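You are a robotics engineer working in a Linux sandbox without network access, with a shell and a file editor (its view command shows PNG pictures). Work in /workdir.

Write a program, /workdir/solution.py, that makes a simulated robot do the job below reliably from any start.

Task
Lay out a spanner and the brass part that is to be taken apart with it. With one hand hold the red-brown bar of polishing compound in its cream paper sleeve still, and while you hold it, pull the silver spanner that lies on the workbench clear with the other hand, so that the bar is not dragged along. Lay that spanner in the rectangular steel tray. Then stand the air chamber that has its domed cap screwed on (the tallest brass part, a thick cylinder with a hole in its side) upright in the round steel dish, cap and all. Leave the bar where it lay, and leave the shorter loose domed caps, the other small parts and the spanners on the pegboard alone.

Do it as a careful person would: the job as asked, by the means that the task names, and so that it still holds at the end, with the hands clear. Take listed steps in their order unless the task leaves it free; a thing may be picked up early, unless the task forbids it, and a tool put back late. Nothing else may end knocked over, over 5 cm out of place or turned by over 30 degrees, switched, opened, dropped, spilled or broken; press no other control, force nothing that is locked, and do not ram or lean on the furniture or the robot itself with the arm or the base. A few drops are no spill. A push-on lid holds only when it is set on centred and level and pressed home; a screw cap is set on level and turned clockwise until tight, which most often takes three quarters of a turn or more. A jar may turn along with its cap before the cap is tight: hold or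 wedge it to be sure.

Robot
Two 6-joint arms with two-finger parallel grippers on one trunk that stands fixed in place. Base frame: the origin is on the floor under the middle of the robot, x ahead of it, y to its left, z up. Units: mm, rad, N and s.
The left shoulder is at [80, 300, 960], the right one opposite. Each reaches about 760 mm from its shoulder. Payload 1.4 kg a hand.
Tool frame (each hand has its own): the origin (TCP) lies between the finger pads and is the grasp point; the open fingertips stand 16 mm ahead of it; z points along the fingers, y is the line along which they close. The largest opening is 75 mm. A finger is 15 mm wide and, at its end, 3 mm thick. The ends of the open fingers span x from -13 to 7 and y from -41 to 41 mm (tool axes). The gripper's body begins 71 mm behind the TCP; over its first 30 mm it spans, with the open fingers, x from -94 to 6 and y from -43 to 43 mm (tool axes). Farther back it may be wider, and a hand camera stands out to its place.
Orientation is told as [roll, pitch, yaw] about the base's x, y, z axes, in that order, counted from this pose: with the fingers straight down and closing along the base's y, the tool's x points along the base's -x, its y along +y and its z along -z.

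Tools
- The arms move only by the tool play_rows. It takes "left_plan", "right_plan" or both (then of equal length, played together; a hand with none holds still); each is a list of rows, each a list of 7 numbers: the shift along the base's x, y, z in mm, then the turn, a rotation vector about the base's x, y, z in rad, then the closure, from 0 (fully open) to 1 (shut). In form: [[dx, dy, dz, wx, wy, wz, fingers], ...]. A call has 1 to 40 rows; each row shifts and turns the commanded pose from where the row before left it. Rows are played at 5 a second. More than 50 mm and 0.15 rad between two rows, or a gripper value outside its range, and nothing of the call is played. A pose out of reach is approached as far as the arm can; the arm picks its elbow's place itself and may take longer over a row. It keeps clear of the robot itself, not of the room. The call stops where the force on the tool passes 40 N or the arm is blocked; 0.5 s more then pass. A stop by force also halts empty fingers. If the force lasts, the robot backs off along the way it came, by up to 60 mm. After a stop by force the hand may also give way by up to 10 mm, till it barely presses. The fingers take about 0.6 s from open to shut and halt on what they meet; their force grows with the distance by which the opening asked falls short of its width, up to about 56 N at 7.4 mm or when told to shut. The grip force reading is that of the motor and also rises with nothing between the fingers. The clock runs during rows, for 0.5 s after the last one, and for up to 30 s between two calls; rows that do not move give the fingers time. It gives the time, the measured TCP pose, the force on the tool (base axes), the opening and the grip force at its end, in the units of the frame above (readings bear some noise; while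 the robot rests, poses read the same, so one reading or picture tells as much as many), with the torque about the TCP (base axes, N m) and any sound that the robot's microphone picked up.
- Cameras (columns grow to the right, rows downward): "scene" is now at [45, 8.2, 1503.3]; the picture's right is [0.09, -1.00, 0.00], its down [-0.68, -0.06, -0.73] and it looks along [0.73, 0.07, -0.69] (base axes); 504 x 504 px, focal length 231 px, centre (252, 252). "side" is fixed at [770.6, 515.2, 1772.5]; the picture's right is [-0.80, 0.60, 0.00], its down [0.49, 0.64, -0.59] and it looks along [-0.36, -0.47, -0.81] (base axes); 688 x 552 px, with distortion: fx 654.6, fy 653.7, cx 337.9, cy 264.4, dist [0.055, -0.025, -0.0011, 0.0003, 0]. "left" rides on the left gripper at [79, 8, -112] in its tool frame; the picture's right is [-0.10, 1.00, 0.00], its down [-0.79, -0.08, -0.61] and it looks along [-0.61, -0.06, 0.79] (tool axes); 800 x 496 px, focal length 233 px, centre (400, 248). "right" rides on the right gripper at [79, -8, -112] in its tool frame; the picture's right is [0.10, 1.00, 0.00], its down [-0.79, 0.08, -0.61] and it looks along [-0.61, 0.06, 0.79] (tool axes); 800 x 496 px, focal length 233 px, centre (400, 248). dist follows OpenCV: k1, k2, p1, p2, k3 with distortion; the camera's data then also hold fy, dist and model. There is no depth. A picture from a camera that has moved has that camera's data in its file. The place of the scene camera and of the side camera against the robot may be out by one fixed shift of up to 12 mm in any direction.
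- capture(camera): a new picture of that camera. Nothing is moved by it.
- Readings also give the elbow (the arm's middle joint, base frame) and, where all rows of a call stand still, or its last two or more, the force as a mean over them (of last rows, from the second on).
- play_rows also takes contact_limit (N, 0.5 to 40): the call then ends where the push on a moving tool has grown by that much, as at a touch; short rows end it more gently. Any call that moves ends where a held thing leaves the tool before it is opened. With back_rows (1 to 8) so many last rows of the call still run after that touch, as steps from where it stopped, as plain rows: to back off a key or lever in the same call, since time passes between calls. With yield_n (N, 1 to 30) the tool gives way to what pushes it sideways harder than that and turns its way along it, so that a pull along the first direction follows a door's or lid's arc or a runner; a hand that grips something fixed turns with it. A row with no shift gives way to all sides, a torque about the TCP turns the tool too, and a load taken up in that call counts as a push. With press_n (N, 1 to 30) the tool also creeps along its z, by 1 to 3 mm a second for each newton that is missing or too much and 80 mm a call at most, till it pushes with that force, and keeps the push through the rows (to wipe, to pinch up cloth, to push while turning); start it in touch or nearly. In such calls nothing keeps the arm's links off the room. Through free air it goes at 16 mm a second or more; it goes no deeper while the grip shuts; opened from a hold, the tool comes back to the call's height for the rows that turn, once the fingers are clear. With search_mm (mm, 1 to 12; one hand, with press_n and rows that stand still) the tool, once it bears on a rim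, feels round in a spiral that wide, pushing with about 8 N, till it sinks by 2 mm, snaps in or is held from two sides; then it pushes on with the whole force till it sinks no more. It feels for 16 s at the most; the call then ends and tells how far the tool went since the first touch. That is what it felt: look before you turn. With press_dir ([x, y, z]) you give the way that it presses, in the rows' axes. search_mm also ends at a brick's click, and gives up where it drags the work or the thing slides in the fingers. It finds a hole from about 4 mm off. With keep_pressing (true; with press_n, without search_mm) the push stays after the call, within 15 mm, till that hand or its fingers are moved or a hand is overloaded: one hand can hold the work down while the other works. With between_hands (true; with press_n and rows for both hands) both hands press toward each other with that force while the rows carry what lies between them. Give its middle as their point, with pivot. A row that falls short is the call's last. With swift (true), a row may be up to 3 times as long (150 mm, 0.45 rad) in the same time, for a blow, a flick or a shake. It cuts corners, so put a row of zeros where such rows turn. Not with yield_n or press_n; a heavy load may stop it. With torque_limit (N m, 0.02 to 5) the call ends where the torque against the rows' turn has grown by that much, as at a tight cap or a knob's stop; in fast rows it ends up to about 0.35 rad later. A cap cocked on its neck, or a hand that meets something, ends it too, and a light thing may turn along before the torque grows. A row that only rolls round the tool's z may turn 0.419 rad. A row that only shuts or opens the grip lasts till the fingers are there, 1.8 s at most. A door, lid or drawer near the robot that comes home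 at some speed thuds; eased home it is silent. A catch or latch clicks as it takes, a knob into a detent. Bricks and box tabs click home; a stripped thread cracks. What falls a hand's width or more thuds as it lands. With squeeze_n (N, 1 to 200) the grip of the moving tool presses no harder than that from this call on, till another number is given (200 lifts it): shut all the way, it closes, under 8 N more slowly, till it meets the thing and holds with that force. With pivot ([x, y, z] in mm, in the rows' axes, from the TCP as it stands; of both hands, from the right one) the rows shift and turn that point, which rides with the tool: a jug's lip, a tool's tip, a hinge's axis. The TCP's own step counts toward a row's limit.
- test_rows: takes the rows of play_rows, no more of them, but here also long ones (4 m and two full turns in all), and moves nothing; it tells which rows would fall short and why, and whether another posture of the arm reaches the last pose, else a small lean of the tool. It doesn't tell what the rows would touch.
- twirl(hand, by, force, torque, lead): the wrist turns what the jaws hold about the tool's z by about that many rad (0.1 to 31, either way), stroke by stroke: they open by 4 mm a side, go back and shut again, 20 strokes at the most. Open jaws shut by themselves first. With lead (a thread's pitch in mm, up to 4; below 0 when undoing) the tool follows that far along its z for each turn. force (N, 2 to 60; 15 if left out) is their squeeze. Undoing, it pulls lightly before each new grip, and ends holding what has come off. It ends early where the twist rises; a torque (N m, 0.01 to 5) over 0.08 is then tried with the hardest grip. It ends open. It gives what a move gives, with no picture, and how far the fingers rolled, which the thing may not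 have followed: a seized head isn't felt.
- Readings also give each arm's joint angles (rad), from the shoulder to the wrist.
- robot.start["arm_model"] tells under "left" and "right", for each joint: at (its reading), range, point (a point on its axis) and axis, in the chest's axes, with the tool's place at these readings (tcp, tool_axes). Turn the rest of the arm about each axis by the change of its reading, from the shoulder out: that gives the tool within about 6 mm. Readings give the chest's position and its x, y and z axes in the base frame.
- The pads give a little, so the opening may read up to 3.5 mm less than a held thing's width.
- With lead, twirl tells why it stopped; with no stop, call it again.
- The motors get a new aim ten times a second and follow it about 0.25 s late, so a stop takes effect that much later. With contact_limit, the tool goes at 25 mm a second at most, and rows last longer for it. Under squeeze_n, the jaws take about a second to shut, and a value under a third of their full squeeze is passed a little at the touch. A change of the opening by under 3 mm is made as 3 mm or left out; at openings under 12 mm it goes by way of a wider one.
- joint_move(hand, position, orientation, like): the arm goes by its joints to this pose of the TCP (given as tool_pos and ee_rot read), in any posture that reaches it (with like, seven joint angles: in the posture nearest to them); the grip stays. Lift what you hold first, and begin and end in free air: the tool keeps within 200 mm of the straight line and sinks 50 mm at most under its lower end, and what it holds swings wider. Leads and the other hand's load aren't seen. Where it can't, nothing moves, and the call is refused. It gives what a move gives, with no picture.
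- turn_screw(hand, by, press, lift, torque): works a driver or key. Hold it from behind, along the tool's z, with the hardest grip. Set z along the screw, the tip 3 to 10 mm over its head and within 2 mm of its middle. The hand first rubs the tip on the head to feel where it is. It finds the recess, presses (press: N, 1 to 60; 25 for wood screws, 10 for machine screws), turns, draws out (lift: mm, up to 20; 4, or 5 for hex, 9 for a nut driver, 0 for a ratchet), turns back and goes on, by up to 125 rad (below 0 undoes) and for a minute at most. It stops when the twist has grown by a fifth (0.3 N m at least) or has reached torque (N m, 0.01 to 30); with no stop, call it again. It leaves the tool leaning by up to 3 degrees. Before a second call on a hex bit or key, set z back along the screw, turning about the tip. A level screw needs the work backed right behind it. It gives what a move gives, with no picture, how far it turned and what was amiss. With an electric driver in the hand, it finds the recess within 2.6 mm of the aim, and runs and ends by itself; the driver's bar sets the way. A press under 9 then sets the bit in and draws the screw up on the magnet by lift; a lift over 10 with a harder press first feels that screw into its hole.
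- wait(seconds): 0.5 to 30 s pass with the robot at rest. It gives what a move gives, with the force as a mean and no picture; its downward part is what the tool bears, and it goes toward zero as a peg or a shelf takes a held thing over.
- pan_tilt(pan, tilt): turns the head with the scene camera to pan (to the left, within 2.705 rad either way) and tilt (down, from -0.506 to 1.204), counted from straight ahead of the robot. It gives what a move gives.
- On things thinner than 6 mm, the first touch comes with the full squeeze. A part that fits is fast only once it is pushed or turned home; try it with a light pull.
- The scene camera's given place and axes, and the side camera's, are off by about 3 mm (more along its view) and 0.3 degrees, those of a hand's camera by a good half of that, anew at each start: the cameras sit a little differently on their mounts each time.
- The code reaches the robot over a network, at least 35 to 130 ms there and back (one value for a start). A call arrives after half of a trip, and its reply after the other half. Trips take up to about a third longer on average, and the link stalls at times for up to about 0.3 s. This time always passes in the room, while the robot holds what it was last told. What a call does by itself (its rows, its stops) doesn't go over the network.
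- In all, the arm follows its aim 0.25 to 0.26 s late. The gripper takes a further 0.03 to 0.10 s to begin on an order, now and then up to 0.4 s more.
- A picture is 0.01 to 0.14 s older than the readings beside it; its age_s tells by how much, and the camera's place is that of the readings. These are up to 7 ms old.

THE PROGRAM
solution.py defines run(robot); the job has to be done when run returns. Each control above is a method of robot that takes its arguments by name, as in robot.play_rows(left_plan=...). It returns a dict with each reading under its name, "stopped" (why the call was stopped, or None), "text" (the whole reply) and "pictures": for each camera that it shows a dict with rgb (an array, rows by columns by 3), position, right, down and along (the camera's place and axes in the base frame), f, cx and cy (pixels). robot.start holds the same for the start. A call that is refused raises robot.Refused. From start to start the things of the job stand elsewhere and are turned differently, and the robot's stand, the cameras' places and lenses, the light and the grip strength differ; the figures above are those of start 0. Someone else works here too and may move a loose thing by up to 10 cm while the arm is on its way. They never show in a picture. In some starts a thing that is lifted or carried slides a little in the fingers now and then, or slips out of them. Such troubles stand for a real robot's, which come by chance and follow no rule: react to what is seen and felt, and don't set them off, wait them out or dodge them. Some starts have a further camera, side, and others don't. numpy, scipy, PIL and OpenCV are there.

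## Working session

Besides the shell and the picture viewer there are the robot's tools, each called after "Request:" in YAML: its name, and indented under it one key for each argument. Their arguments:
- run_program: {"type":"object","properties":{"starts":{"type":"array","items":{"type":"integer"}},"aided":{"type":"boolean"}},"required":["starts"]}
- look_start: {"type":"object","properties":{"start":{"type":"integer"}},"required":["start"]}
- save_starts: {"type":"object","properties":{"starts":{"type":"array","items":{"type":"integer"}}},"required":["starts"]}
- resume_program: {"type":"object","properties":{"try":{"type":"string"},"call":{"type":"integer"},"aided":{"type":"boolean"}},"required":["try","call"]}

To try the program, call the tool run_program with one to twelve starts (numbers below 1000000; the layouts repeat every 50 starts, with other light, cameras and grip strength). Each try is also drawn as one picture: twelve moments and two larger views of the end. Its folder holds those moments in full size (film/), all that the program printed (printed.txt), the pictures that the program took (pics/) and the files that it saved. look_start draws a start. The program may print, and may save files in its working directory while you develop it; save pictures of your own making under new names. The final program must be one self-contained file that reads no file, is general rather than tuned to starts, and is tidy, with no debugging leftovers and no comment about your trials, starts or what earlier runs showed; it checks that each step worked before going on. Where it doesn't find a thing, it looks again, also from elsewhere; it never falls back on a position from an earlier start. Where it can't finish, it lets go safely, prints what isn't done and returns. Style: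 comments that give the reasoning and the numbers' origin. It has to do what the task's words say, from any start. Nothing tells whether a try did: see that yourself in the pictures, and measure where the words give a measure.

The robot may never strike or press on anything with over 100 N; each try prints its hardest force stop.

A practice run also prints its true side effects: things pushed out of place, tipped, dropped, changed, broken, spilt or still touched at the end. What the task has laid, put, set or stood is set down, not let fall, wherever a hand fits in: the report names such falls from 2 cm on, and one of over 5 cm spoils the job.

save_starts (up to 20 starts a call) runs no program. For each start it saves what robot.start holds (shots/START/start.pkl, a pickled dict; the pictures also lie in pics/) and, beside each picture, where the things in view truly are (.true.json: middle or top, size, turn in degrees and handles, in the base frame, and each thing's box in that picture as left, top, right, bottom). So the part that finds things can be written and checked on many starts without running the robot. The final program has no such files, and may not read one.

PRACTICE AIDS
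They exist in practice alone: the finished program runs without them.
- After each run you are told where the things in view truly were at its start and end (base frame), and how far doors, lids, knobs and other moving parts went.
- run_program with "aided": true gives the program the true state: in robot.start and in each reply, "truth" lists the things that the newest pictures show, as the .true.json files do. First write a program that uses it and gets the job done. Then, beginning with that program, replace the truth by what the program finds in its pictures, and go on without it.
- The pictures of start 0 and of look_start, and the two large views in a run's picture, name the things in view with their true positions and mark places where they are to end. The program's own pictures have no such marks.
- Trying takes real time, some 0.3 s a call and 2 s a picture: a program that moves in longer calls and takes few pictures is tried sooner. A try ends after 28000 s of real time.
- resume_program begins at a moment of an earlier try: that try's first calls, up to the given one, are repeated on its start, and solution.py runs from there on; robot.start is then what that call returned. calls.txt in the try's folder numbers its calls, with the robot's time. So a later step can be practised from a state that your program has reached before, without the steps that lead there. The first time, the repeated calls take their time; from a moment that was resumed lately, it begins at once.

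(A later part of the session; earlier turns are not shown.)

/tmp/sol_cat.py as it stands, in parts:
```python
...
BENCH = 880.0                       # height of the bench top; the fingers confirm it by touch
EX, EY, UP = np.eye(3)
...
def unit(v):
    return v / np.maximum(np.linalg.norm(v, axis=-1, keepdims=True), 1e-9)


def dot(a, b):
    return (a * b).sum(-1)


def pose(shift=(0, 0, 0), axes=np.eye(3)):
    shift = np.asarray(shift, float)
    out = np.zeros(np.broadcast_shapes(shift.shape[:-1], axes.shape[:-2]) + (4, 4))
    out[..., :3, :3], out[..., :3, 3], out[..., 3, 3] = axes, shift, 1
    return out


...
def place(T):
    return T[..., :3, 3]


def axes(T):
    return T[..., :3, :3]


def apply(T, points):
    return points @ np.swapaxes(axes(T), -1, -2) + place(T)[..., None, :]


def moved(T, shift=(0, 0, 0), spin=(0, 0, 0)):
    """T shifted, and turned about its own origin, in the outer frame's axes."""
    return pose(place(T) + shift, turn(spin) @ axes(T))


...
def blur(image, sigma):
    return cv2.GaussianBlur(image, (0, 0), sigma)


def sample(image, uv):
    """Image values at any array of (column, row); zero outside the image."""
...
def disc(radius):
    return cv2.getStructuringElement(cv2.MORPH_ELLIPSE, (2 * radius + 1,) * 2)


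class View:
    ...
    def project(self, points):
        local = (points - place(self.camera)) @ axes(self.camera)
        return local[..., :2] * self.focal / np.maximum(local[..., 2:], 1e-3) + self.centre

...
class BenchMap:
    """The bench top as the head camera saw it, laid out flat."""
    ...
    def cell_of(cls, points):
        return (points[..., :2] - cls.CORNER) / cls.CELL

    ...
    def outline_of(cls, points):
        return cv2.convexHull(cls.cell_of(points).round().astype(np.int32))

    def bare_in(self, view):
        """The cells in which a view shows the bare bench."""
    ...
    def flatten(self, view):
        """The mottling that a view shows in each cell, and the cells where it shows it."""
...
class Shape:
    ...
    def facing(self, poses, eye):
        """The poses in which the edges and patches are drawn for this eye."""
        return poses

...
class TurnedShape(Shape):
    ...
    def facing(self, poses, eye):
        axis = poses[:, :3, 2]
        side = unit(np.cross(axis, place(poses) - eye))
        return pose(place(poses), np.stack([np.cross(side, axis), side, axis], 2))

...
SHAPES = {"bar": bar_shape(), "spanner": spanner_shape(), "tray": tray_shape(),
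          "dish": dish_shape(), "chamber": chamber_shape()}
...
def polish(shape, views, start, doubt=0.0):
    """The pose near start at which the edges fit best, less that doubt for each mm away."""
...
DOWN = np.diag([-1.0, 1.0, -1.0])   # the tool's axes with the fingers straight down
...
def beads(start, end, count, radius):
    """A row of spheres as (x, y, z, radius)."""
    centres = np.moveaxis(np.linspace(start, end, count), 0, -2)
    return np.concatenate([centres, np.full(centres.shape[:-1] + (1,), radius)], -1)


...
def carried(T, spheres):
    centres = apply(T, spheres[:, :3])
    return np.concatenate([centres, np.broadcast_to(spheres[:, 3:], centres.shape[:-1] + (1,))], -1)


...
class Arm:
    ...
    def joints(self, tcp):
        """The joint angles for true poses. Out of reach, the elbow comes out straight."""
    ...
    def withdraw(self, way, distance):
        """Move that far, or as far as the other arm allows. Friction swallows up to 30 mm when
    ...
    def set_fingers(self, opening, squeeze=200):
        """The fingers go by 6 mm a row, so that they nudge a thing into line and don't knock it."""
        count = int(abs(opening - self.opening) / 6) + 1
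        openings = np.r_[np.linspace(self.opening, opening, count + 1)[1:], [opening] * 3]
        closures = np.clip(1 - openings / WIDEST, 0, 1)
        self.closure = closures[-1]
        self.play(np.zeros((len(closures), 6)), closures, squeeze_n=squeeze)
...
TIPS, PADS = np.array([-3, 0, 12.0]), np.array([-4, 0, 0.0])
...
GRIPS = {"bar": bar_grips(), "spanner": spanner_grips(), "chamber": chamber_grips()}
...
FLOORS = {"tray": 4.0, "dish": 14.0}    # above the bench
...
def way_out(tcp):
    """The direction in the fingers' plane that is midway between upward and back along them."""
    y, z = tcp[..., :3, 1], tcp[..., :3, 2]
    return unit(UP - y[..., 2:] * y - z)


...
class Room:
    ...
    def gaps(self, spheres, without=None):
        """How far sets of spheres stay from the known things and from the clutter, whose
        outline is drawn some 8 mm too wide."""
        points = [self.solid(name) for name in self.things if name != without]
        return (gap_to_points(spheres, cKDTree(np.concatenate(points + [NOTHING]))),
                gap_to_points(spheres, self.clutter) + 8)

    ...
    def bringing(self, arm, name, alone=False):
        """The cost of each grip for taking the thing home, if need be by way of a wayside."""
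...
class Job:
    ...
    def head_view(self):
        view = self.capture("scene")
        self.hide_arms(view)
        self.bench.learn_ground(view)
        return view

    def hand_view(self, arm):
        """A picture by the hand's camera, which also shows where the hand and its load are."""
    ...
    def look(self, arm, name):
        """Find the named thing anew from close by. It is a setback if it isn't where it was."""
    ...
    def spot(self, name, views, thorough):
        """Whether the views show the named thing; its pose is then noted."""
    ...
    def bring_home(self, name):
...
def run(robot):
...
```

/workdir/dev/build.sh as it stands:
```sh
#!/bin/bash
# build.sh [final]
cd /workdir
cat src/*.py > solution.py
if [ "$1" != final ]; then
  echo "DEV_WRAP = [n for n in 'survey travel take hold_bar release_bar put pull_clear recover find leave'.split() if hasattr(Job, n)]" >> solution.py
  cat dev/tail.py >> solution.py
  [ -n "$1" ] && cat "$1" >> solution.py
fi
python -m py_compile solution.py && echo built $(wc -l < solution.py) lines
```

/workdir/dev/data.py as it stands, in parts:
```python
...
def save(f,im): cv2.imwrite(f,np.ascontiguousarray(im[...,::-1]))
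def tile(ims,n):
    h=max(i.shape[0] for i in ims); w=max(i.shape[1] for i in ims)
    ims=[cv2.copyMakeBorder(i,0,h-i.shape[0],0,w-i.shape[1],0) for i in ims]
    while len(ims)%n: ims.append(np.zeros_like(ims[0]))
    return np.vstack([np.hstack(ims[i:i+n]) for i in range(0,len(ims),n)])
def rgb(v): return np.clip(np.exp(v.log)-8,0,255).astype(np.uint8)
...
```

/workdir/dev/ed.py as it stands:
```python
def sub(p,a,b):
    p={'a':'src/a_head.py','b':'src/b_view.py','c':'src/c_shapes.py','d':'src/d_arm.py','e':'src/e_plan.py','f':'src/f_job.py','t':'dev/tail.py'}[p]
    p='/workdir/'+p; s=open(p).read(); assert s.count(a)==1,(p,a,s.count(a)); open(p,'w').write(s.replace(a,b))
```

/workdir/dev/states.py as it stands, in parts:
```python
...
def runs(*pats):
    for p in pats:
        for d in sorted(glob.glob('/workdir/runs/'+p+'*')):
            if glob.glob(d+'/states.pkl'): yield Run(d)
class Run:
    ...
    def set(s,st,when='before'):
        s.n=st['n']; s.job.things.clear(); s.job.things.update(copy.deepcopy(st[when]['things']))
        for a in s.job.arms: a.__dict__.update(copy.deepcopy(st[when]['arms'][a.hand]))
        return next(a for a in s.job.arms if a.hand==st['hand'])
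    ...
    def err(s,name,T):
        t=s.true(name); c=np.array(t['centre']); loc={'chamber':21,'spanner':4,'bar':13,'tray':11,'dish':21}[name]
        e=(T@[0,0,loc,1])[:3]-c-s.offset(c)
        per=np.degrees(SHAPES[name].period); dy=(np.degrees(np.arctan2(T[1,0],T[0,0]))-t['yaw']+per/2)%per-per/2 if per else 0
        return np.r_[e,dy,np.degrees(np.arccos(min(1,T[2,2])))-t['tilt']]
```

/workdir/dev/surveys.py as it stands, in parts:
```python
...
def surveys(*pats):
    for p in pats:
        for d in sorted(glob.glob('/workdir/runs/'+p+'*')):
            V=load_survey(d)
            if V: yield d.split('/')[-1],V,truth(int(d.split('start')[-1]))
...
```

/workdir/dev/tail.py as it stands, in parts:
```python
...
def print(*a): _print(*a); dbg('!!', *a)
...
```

View /tmp/o.png

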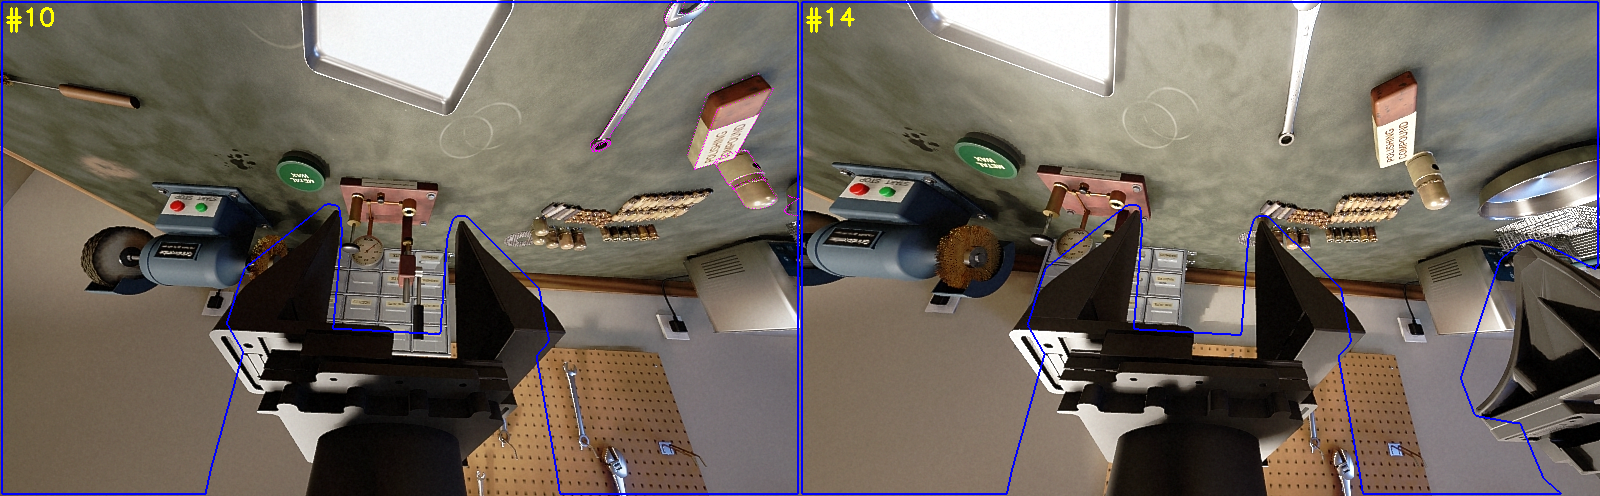

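```bash
cd /workdir/dev; export OMP_NUM_THREADS=1 OPENBLAS_NUM_THREADS=1; cat > t_53.py <<'E'
from surveys import *
for tag,V,T in surveys(*sys.argv[2:]):
    n=sys.argv[1]; S=SHAPES[n]
    b=polish(SHAPES['bar'],V,T['bar']); off=place(b.pose)-place(T['bar'])
    f=polish(S,V,moved(T[n],off)); s='%s e%.2f s%.2f'%(tag.ljust(13),f.edges,f.score)
    for v in V:
        P=S.patches[0][0]; uv=v.project(apply(S.facing(f.pose[None],place(v.camera))[0],P)); fr=sample(v.free,uv)>.9
        g=sample(v.ground,BenchMap.cell_of(place(f.pose)[None]))[0]
        if fr.sum()>2: c=sample(v.colour,uv)[fr]-g; s+=' | %s raw %.2f'%(np.median(c,0),np.median(sample(v.colour,uv)[fr,0]))
    print(s,flush=True)
E
python t_53.py tray 017 016 014 013 008
```

```text
017_start102  e0.62 s0.62 | [ 0.7  -0.02 -0.1 ] raw 5.40 | [ 0.59 -0.07 -0.13] raw 5.56
017_start109  e0.53 s0.53 | [ 0.64 -0.02 -0.12] raw 5.49 | [ 0.6  -0.02 -0.13] raw 5.56
017_start18   e0.68 s0.68 | [ 0.68 -0.02 -0.08] raw 5.49 | [ 0.75 -0.03 -0.09] raw 5.54
017_start53   e0.49 s0.08 | [ 0.03 -0.   -0.01] raw 5.57 | [ 0.07 -0.01 -0.01] raw 5.54
017_start56   e0.49 s0.49 | [ 0.82  0.   -0.13] raw 5.56 | [ 0.87 -0.01 -0.13] raw 5.52
017_start66   e0.61 s0.61 | [ 0.66 -0.04 -0.12] raw 5.41 | [ 0.67 -0.   -0.08] raw 5.56 | [ 0.67 -0.04 -0.12] raw 5.30
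016_start14   e0.59 s0.59 | [ 0.64 -0.1  -0.15] raw 5.57 | [ 0.75 -0.07 -0.13] raw 5.52
016_start15   e0.56 s0.56 | [ 0.7   0.01 -0.11] raw 5.49 | [ 0.75 -0.01 -0.12] raw 5.55
016_start16   e0.61 s0.61 | [ 0.75 -0.01 -0.12] raw 5.43 | [ 0.61  0.06 -0.03] raw 5.41 | [ 0.78 -0.   -0.12] raw 5.36
016_start52   e0.60 s0.60 | [ 0.76 -0.02 -0.11] raw 5.46 | [ 0.81 -0.04 -0.11] raw 5.55
016_start58   e0.61 s0.61 | [ 0.62 -0.03 -0.11] raw 5.30 | [ 0.52 -0.02 -0.09] raw 5.33
016_start59   e0.61 s0.61 | [ 0.74 -0.01 -0.08] raw 5.38 | [ 0.7  -0.08 -0.1 ] raw 5.57
014_start51   e0.57 s0.56 | [ 0.61 -0.   -0.09] raw 5.26 | [ 0.51  0.01 -0.1 ] raw 5.41 | [ 0.75 -0.02 -0.11] raw 5.42
014_start52   e0.60 s0.60 | [ 0.75 -0.02 -0.11] raw 5.45 | [ 0.82 -0.04 -0.11] raw 5.57
014_start54   e0.63 s0.63 | [ 0.67  0.01 -0.09] raw 5.33 | [ 0.5   0.03 -0.13] raw 5.12 | [ 0.68 -0.   -0.09] raw 5.46
014_start55   e0.56 s0.56 | [ 0.68 -0.07 -0.14] raw 5.57 | [ 0.54 -0.01 -0.11] raw 5.21 | [ 0.74 -0.05 -0.1 ] raw 5.49
014_start57   e0.61 s0.61 | [ 0.61 -0.01 -0.1 ] raw 5.43 | [ 0.53 -0.01 -0.11] raw 5.11 | [ 0.61 -0.01 -0.1 ] raw 5.42
014_start58   e0.60 s0.60 | [ 0.6  -0.03 -0.11] raw 5.29 | [ 0.48 -0.02 -0.08] raw 5.33
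014_start59   e0.62 s0.62 | [ 0.72 -0.   -0.09] raw 5.38 | [ 0.71 -0.08 -0.1 ] raw 5.57
014_start61   e0.67 s0.64 | [ 0.7  -0.03 -0.1 ] raw 5.54 | [ 0.32  0.01 -0.07] raw 5.20 | [ 0.71 -0.03 -0.1 ] raw 5.57
013_start0    e0.58 s0.58 | [ 0.78 -0.01 -0.13] raw 5.43 | [ 0.76 -0.01 -0.12] raw 5.26 | [ 0.71 -0.01 -0.11] raw 5.32
013_start10   e0.63 s0.63 | [ 0.65 -0.02 -0.14] raw 5.39 | [ 0.47  0.   -0.06] raw 5.11 | [ 0.72 -0.05 -0.16] raw 5.55
013_start13   e0.55 s0.55 | [ 0.56  0.02 -0.06] raw 5.34 | [ 0.41  0.02 -0.04] raw 5.23 | [ 0.58  0.02 -0.07] raw 5.29
013_start17   e0.58 s0.58 | [ 0.67 -0.   -0.1 ] raw 5.32 | [ 0.57  0.01 -0.05] raw 5.23 | [ 0.57  0.02 -0.09] raw 5.32
013_start23   e0.61 s0.61 | [ 0.75 -0.06 -0.21] raw 5.57 | [ 0.66 -0.01 -0.16] raw 5.15 | [ 0.78 -0.08 -0.19] raw 5.56
008_start10   e0.62 s0.62 | [ 0.65 -0.02 -0.14] raw 5.39 | [ 0.48  0.01 -0.06] raw 5.11 | [ 0.72 -0.05 -0.16] raw 5.55
008_start13   e0.55 s0.55 | [ 0.56  0.02 -0.06] raw 5.34 | [ 0.41  0.02 -0.04] raw 5.23 | [ 0.58  0.02 -0.06] raw 5.29
008_start20   e0.62 s0.62 | [ 0.86 -0.02 -0.16] raw 5.56 | [ 0.84 -0.03 -0.16] raw 5.50
008_start25   e0.61 s0.61 | [ 0.66 -0.02 -0.1 ] raw 5.49 | [ 0.63  0.03 -0.08] raw 5.29 | [ 0.74 -0.04 -0.11] raw 5.45
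008_start3    e0.53 s0.53 | [ 0.71 -0.06 -0.17] raw 5.57 | [ 0.78 -0.05 -0.16] raw 5.51
008_start6    e0.54 s0.54 | [ 0.87 -0.05 -0.18] raw 5.52 | [ 0.88 -0.04 -0.17] raw 5.54
```

```bash
cd /workdir/dev; export OMP_NUM_THREADS=1 OPENBLAS_NUM_THREADS=1; cat > t_bare.py <<'E'
from surveys import *
ims=[]
for tag,V,T in surveys(*sys.argv[1:]):
    v=V[0]; M=BenchMap(v); im=sample(rgb(v),v.project(M.cells)).copy()
    im[cv2.morphologyEx(np.uint8(M.bare),cv2.MORPH_GRADIENT,disc(1))>0]=(255,0,255)
    im=np.ascontiguousarray(im.transpose(1,0,2)[::-1,::-1]); cv2.putText(im,tag,(5,20),0,.6,(255,255,0),1); ims.append(im)
save('/tmp/o.png',tile(ims,2))
E
python t_bare.py 017_start53 017_start56 008_start20 013_start23
```

```text
(no output)
```

View /tmp/o.png

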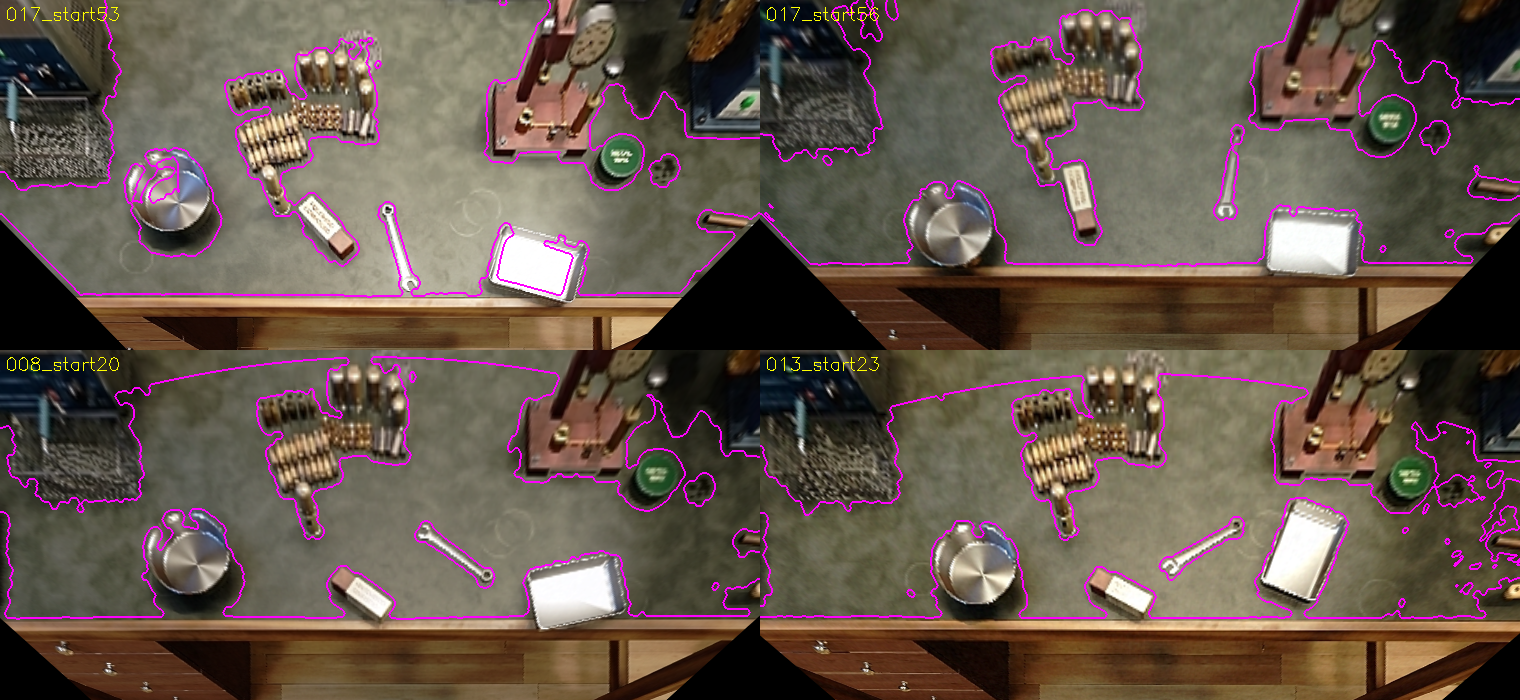

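```bash
cd /workdir/dev; export OMP_NUM_THREADS=1 OPENBLAS_NUM_THREADS=1; cat > t_bright.py <<'E'
from surveys import *
for tag,V,T in surveys(*sys.argv[1:]):
    s=tag.ljust(13); M=BenchMap(V[0])
    b=polish(SHAPES['bar'],V,T['bar']); off=place(b.pose)-place(T['bar'])
    for v in V[:1]+V[2:]:
        smooth=M.flatten(v)[1]>0; col=sample(blur(v.colour,1),v.project(M.cells)); hue=col[...,1:]
        ahead=smooth&(abs(M.cells[...,0]-575)<125); alike=smooth&(abs(hue-np.median(hue[ahead],0))<(.09,.2)).all(2)
        fl=np.zeros(alike.shape,np.uint8); cv2.fillConvexPoly(fl,M.outline_of(apply(moved(T['tray'],off),SHAPES['tray'].solid)),1)
        th=fl.copy()
        cv2.fillConvexPoly(th,M.outline_of(apply(moved(T['dish'],off),SHAPES['dish'].solid)),1); th=cv2.dilate(th,disc(20))
        for sg in (50,75):
            w=np.float32(alike); d=col[...,0]-blur(col[...,0]*w,sg)/(blur(w,sg)+1e-6)
            f=d[alike&(fl>0)]; g=d[M.bare_in(v)&(th==0)&(M.cells[...,0]<750)]
            s+=' | %s b%.2f'%(np.percentile(f,[20,50]) if len(f) else '-',np.percentile(g,99))
    print(s,flush=True)
E
python t_bright.py 017 016 014 013 008
```

```text
017_start102  | [0.31 0.5 ] b0.19 | [0.44 0.62] b0.20 | [0.42 0.45] b0.16 | [0.55 0.58] b0.17
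017_start109  | [0.24 0.48] b0.14 | [0.35 0.58] b0.14 | [0.45 0.5 ] b0.16 | [0.57 0.62] b0.16
017_start18   | [0.42 0.51] b0.15 | [0.54 0.62] b0.16 | [0.46 0.51] b0.15 | [0.61 0.64] b0.15
017_start53   | [0.35 0.39] b0.14 | [0.47 0.5 ] b0.16 | [0.49 0.51] b0.14 | [0.61 0.63] b0.15
017_start56   | [0.47 0.58] b0.15 | [0.65 0.74] b0.16 | [0.55 0.61] b0.17 | [0.73 0.76] b0.16
017_start66   | [0.39 0.49] b0.12 | [0.49 0.59] b0.13 | [0.36 0.5 ] b0.13 | [0.46 0.6 ] b0.13
016_start14   | [0.46 0.5 ] b0.13 | [0.58 0.62] b0.15 | [0.49 0.52] b0.12 | [0.64 0.66] b0.13
016_start15   | [0.34 0.46] b0.13 | [0.47 0.58] b0.15 | [0.54 0.57] b0.14 | [0.66 0.67] b0.16
016_start16   | [0.44 0.57] b0.17 | [0.58 0.7 ] b0.18 | [0.43 0.6 ] b0.18 | [0.55 0.72] b0.18
016_start52   | [0.36 0.62] b0.16 | [0.48 0.74] b0.17 | [0.54 0.65] b0.16 | [0.68 0.79] b0.17
016_start58   | [0.3  0.46] b0.16 | [0.4  0.57] b0.16 | [0.31 0.42] b0.15 | [0.44 0.53] b0.16
016_start59   | [0.27 0.6 ] b0.16 | [0.39 0.71] b0.17 | [0.43 0.56] b0.18 | [0.58 0.71] b0.19
014_start51   | [0.32 0.47] b0.17 | [0.44 0.59] b0.17 | [0.41 0.54] b0.15 | [0.53 0.66] b0.14
014_start52   | [0.36 0.62] b0.16 | [0.48 0.74] b0.16 | [0.56 0.65] b0.16 | [0.7  0.79] b0.17
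014_start54   | [0.32 0.51] b0.24 | [0.45 0.63] b0.20 | [0.33 0.47] b0.20 | [0.5  0.62] b0.18
014_start55   | [0.43 0.48] b0.15 | [0.57 0.6 ] b0.16 | [0.46 0.52] b0.14 | [0.57 0.63] b0.17
014_start57   | [0.31 0.47] b0.19 | [0.41 0.59] b0.18 | [0.34 0.45] b0.21 | [0.47 0.57] b0.19
014_start58   | [0.3  0.46] b0.16 | [0.4  0.57] b0.16 | [0.31 0.42] b0.15 | [0.44 0.53] b0.16
014_start59   | [0.27 0.61] b0.16 | [0.39 0.72] b0.17 | [0.42 0.55] b0.18 | [0.57 0.71] b0.19
014_start61   | [0.47 0.54] b0.19 | [0.59 0.66] b0.20 | [0.49 0.52] b0.18 | [0.63 0.65] b0.18
013_start0    | [0.46 0.59] b0.16 | [0.59 0.73] b0.16 | [0.41 0.52] b0.16 | [0.52 0.63] b0.16
013_start10   | [0.41 0.5 ] b0.14 | [0.52 0.62] b0.16 | [0.47 0.54] b0.16 | [0.6  0.67] b0.18
013_start13   | [0.21 0.37] b0.12 | [0.28 0.44] b0.11 | [0.25 0.36] b0.12 | [0.34 0.45] b0.11
013_start17   | [0.33 0.44] b0.19 | [0.42 0.54] b0.18 | [0.24 0.37] b0.16 | [0.32 0.45] b0.18
013_start23   | [0.52 0.6 ] b0.16 | [0.6  0.68] b0.17 | [0.51 0.6 ] b0.16 | [0.61 0.7 ] b0.16
008_start10   | [0.41 0.5 ] b0.14 | [0.52 0.62] b0.17 | [0.47 0.54] b0.16 | [0.6  0.67] b0.18
008_start13   | [0.21 0.36] b0.12 | [0.28 0.44] b0.11 | [0.25 0.36] b0.12 | [0.33 0.45] b0.11
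008_start20   | [0.46 0.61] b0.15 | [0.63 0.76] b0.15 | [0.55 0.61] b0.17 | [0.73 0.77] b0.16
008_start25   | [0.38 0.49] b0.15 | [0.48 0.6 ] b0.15 | [0.37 0.53] b0.14 | [0.49 0.65] b0.14
008_start3    | [0.52 0.57] b0.15 | [0.67 0.71] b0.15 | [0.63 0.65] b0.16 | [0.76 0.79] b0.17
008_start6    | [0.48 0.61] b0.16 | [0.66 0.77] b0.17 | [0.56 0.61] b0.16 | [0.74 0.77] b0.16
```

```bash
cd /workdir/dev; export OMP_NUM_THREADS=1 OPENBLAS_NUM_THREADS=1; python - <<'E'
from ed import sub
sub('b','''        hue = sample(blur(view.colour, 1), view.project(self.cells))[..., 1:]
''','''        light, hue = np.split(sample(blur(view.colour, 1), view.project(self.cells)), [1], 2)
''')
sub('b','''        # The floors of tray and dish are smooth too, but are islands of under 20000 mm2.
''','''        # The floors of tray and dish are smooth too. They outshine the bench round them by 0.3
        # or more, where its own sheen reaches 0.2, or else they are islands of under 20000 mm2.
        total, weight = [blur(np.float32(a * alike), 150 / self.CELL) for a in (light[..., 0], 1)]
        alike &= light[..., 0] < total / (weight + 1e-6) + 0.27
''')
sub('c','''        thing sinks and tips lengthwise until its middle is as low as the relief allows."""
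        points = apply(middles, self.solid - self.middle)
        heading = unit(axes(middles) @ self.lengthwise * (1, 1, 0))
        along = dot(points - place(middles)[:, None], heading[:, None])
        lack = sample(self.relief, BenchMap.cell_of(points)) + BENCH - points[..., 2]
''','''        thing sinks and tips lengthwise until its middle is as low as the relief allows. Only what
        is under its centre line and short of its very ends can bear it; it would slide off else."""
        points = apply(middles, self.solid - self.middle)
        heading = unit(axes(middles) @ self.lengthwise * (1, 1, 0))
        along = dot(points - place(middles)[:, None], heading[:, None])
        keel = place(middles)[:, None] + 0.9 * along[..., None] * heading[:, None]
        lack = sample(self.relief, BenchMap.cell_of(keel)) + BENCH - points[..., 2]
''')
sub('e','''        """A bench map of the heights on which a thing could lie. Rims are drawn from 4 to 10 mm
        outside their places, which may be known that much amiss."""
''','''        """A bench map of the heights on which a thing could lie."""
''')
sub('e','''            cv2.polylines(heights, [outline], True, top - BENCH, 10)
            inside = FLOORS.get(name, top - BENCH)
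            cv2.polylines(cv2.fillConvexPoly(heights, outline, inside), [outline], True, inside, 4)
''','''            cv2.fillConvexPoly(heights, outline, FLOORS.get(name, top - BENCH))
            cv2.polylines(heights, [outline], True, top - BENCH, 2)
''')
# openings
sub('e','''        self.tried = []         # tool poses that have been gone for; a second try takes another
''','''        self.narrowing = 0      # taken off the fingers' openings where there is no room for them
        self.tried = []         # tool poses that have been gone for; a second try takes another
''')
sub('e','''    def solid(self, name):
''','''    def opening(self, name):
        return max(GRIPS[name].opening - self.narrowing, GRIPS[name].widths[1] + 4)

    def solid(self, name):
''')
sub('e','''        spheres = arm.spheres(joints[:, able], grips.opening)
        gap, to_clutter = self.gaps(spheres, name)
''','''        opening = self.opening(name)
        spheres = arm.spheres(joints[:, able], opening)
        gap, to_clutter = self.gaps(spheres, name)
        # Nothing else, such as a rim, may come between the fingertips.
        between_tips = beads(TIPS - opening / 2 * EY, TIPS + opening / 2 * EY, 9, 4)
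        gap = np.minimum(gap, self.gaps(carried(tcps[able], between_tips), name)[0])
''')
sub('e','''            return arm.spheres(arm.joints(tcps), GRIPS[name].opening)
''','''            return arm.spheres(arm.joints(tcps), self.opening(name))
''')
sub('f','''        arm.set_fingers(grips.opening)
''','''        arm.set_fingers(self.room.opening(name))
''')
sub('f','''    @staticmethod
    def let_go(arm, name):
        grips = GRIPS[name]
        arm.load = None
        arm.set_fingers(max(grips.opening, arm.opening))
        arm.withdraw(way_out(arm.tcp), grips.stand_off)
''','''    def let_go(self, arm, name):
        arm.load = None
        arm.set_fingers(max(self.room.opening(name), arm.opening))
        arm.withdraw(way_out(arm.tcp), GRIPS[name].stand_off)
''')
sub('f','''        self.room.berth = max(self.room.berth + 8 * crowded - 4 * no_room, 15)
''','''        self.room.berth = max(self.room.berth + 8 * crowded - 4 * no_room, 15)
        self.room.narrowing += 12 * no_room
''')
sub('f','''    def bring_home(self, name):
        setback = None
''','''    def bring_home(self, name):
        setback, self.room.narrowing = None, 0
''')
sub('e','''np.linspace(-45, 45, 7), (0, 180), np.arange(-24, 49, 8)''','''np.linspace(-56, 49, 8), (0, 180), np.arange(-24, 49, 8)''')
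E
./build.sh; cat replay.py; python t_53.py tray 017_start53; rm cache/017_start53.pkl;  python t_53.py tray 017_start53
```

```text
built 1692 lines
# replay.py RUN... : re-run each run's own solution against its recorded replies; dump the state before each hand view
import sys,os,glob,pickle,copy,types,io,contextlib,numpy as np
def replay(d):
    src=open(d+'/solution.py').read().split('DEV_WRAP =')[0]
    m=types.ModuleType('m'); exec(src,m.__dict__)
    C=pickle.load(open(d+'/calls.pkl','rb')); st=dict(i=0); out=[]
    class R:
        start=C[0][2]
        class Refused(Exception): pass
        def __getattr__(s,n):
            def g(**k):
                st['i']+=1; c=C[st['i']]; assert c[0]==n,(st['i'],c[0],n); return c[2]
            return g
    hv=m.Job.hand_view; lk=m.Job.look
    def snap(job): return dict(things=copy.deepcopy(job.things),arms={a.hand:{k:copy.deepcopy(getattr(a,k)) for k in 'shift spin read opening load seat first_seat'.split()} for a in job.arms})
    def hv2(job,arm):
        s=dict(n=st['i']+1,hand=arm.hand,before=snap(job),name=st.pop('name',None)); v=hv(job,arm); s['after']=snap(job); out.append(s); st['job']=job; return v
    def lk2(job,arm,name): st['name']=name; return lk(job,arm,name)
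    m.Job.hand_view=hv2; m.Job.look=lk2
    with contextlib.redirect_stdout(io.StringIO()): m.run(R())
    pickle.dump(out,open(d+'/states.pkl','wb')); print(d,len(out),st['i'],len(C))
for a in sys.argv[1:]:
    for d in sorted(glob.glob('/workdir/runs/'+a+'*')):
        if not os.path.exists(d+'/states.pkl'): replay(d)
017_start53   e0.49 s0.08 | [ 0.03 -0.   -0.01] raw 5.57 | [ 0.07 -0.01 -0.01] raw 5.54
017_start53   e0.49 s0.49 | [ 0.5  -0.02 -0.11] raw 5.57 | [ 0.65 -0.05 -0.14] raw 5.54
```

```bash
cd /workdir/dev; export OMP_NUM_THREADS=1 OPENBLAS_NUM_THREADS=1; ls ../runs/017_start109 | head -8; cat t_touch.py t_plan.py | head -60; (timeout 560 python replay.py 017_start109 &  timeout 560 python replay.py 017_start56; wait)
```

```text
calls.pkl
calls.txt
film
film.png
log.txt
pics
printed.txt
solution.py
from surveys import *
import sol
n=sys.argv[1]
for tag,V,T in list(surveys('013','014','016'))[::2]:
    b=polish(SHAPES['bar'],V,T['bar']); off=place(b.pose)-place(T['bar']); s=tag.ljust(13)
    room=Room([]); room.things={m:polish(SHAPES[m],V,moved(T[m],off),.005).pose for m in T}
    S=SHAPES[n].lying_on(room.relief(n)); t=time.time()
    for up in [pose((530,0,BENCH))]+[pose((530,0,BENCH))@TOPPLED]*(n=='chamber'):
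        F=search(S,V,up,(220,600)); F.sort(key=lambda f:-f.score); e=lambda f,m: place(f.pose)-place(room.things[m])
        hit=[f for f in F if np.linalg.norm(e(f,n))<8]; far=[f for f in F if np.linalg.norm(e(f,n))>8]
        s+=' | hit %.2f'%(hit[0].score if hit else 0)
        if far: m=min(T,key=lambda m:np.linalg.norm(e(far[0],m))); s+=' far %.2f %s %.0f z%.0f'%(far[0].score,m,np.linalg.norm(e(far[0],m)),far[0].pose[2,3])
    print(s,'%.1fs'%(time.time()-t),flush=True)
import sys; sys.path.insert(0,'dev')
from data import *
import multiprocessing as mp
class R:
    start={h+k:v for h,s in HANDS.items() for k,v in (('_tool_pos',[190,570*s,1040]),('_ee_rot',[0,-.2,1.13*s]),('_opening',75))}
def truth2(s):
    try: return truth(s)
    except Exception: return pickle.load(open('/tmp/t4.pkl','rb'))
def desc(name,i):
    G=GRIPS[name].poses[i]; e=Rotation.from_matrix(axes(G)@DOWN).as_euler('ZXY',degrees=True)
    return 'u%3.0f z%2.0f yaw%4.0f t%3.0f p%3.0f'%((G@[-3,0,12,1])[0]+0.01,G[2,3],e[0],e[1],-e[2])
def mkroom(T):
    arms=[Arm(R,h) for h in HANDS]; room=Room(arms); room.things=T; room.front_edge=T['chamber'][0,3]-190
    return arms,room
def job(s):
    arms,room=mkroom(truth(s)); t=time.time()
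    h,hold=room.share_out()
    o=f'{s:2d} '
    if h:
        p=room.other(h); h.read=room.things['bar']@GRIPS['bar'].poses[hold]; h.opening=36; cs=room.bringing(p,'spanner'); pull=cs.argmin(); d=cs.min(); h.note(R.start)
        o+=h.hand[0]+' bar '+desc('bar',hold)+' | sp '+desc('spanner',pull)+' direct %.1f'%d
    o+=' %.1fs'%(time.time()-t); t=time.time()
    cs=room.bringing(arms[0],'chamber'); o+=' | ch %.1f '%cs.min()+desc('chamber',cs.argmin())+' %.1fs'%(time.time()-t)
    return o
if __name__=='__main__':
  with mp.Pool(2) as p:
    for o in p.imap(job,range(30)): print(o,flush=True)
/workdir/runs/017_start56 23 133 134
```

```bash
cd /workdir/dev; export OMP_NUM_THREADS=1 OPENBLAS_NUM_THREADS=1; python - <<'E'
s=open('replay.py').read()
s=s.replace("st['i']+=1; c=C[st['i']];","st['i']+=1\n                if st['i']>int(os.environ.get('UPTO',999)): raise KeyboardInterrupt\n                c=C[st['i']];")
s=s.replace("with contextlib.redirect_stdout(io.StringIO()): m.run(R())","with contextlib.redirect_stdout(io.StringIO()), contextlib.suppress(KeyboardInterrupt): m.run(R())")
open('replay.py','w').write(s)
E
UPTO=70 python replay.py 017_start109
cat > t_109.py <<'E'
from states import *
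from scipy.spatial import cKDTree
R=next(runs('017_start109')); job=R.job
st={s['n']:s for s in R.S}
def desc(name,i):
    G=GRIPS[name].poses[i]; e=Rotation.from_matrix(axes(G)@DOWN).as_euler('ZXY',degrees=True)
    return 'u%3.0f z%2.0f yaw%4.0f t%3.0f p%3.0f'%((G@[-3,0,12,1])[0]+0.01,G[2,3],e[0],e[1],-e[2])
arm=R.set(st[52]); job.touched.add('spanner'); job.room.front_edge=360
R.n=51; hv=job.head_view(); R.n=52; v=job.hand_view(arm)
print(job.spot('spanner',[hv,v],True),R.err('spanner',job.things['spanner']))
job.spot('tray',[hv,v],True)
T=dict(job.things)
for n in (55,61):
    arm=R.set(st[n]); job.things.update(T)
    try: job.look(arm,'spanner')
    except Setback as e: print(e)
    print(R.err('spanner',job.things['spanner'])); T=dict(job.things)
for nar in (0,12,24,36):
    job.room.narrowing=nar; c=job.room.bringing(arm,'spanner'); print(nar,c.min(),desc('spanner',c.argmin()))
E
python t_109.py
```

```text
/workdir/runs/017_start109 10 71 192
True [ 2.48 -1.21 -0.3   0.12 -1.  ]
[ 1.95 -1.21 -0.3  -0.38 -1.  ]
[ 1.95 -1.21 -0.3  -0.21 -1.  ]
0 11.774745551570643 u 49 z16 yaw 180 t  0 p 48
12 9.574942428726953 u 49 z18 yaw 180 t -6 p 32
24 7.079862907276083 u 49 z17 yaw 180 t  0 p 40
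36 6.63780180411329 u 49 z17 yaw 180 t  0 p 16
```

```bash
cd /workdir/dev; cat > x_chamber.py <<'E'

# experiment: chamber step only
_bh = Job.bring_home
def _bh2(job, name):
    if name == 'spanner': job.pulled = True; return
    _bh(job, name)
Job.bring_home = _bh2
E
./build.sh dev/x_chamber.py
```

```text
built 1699 lines
```

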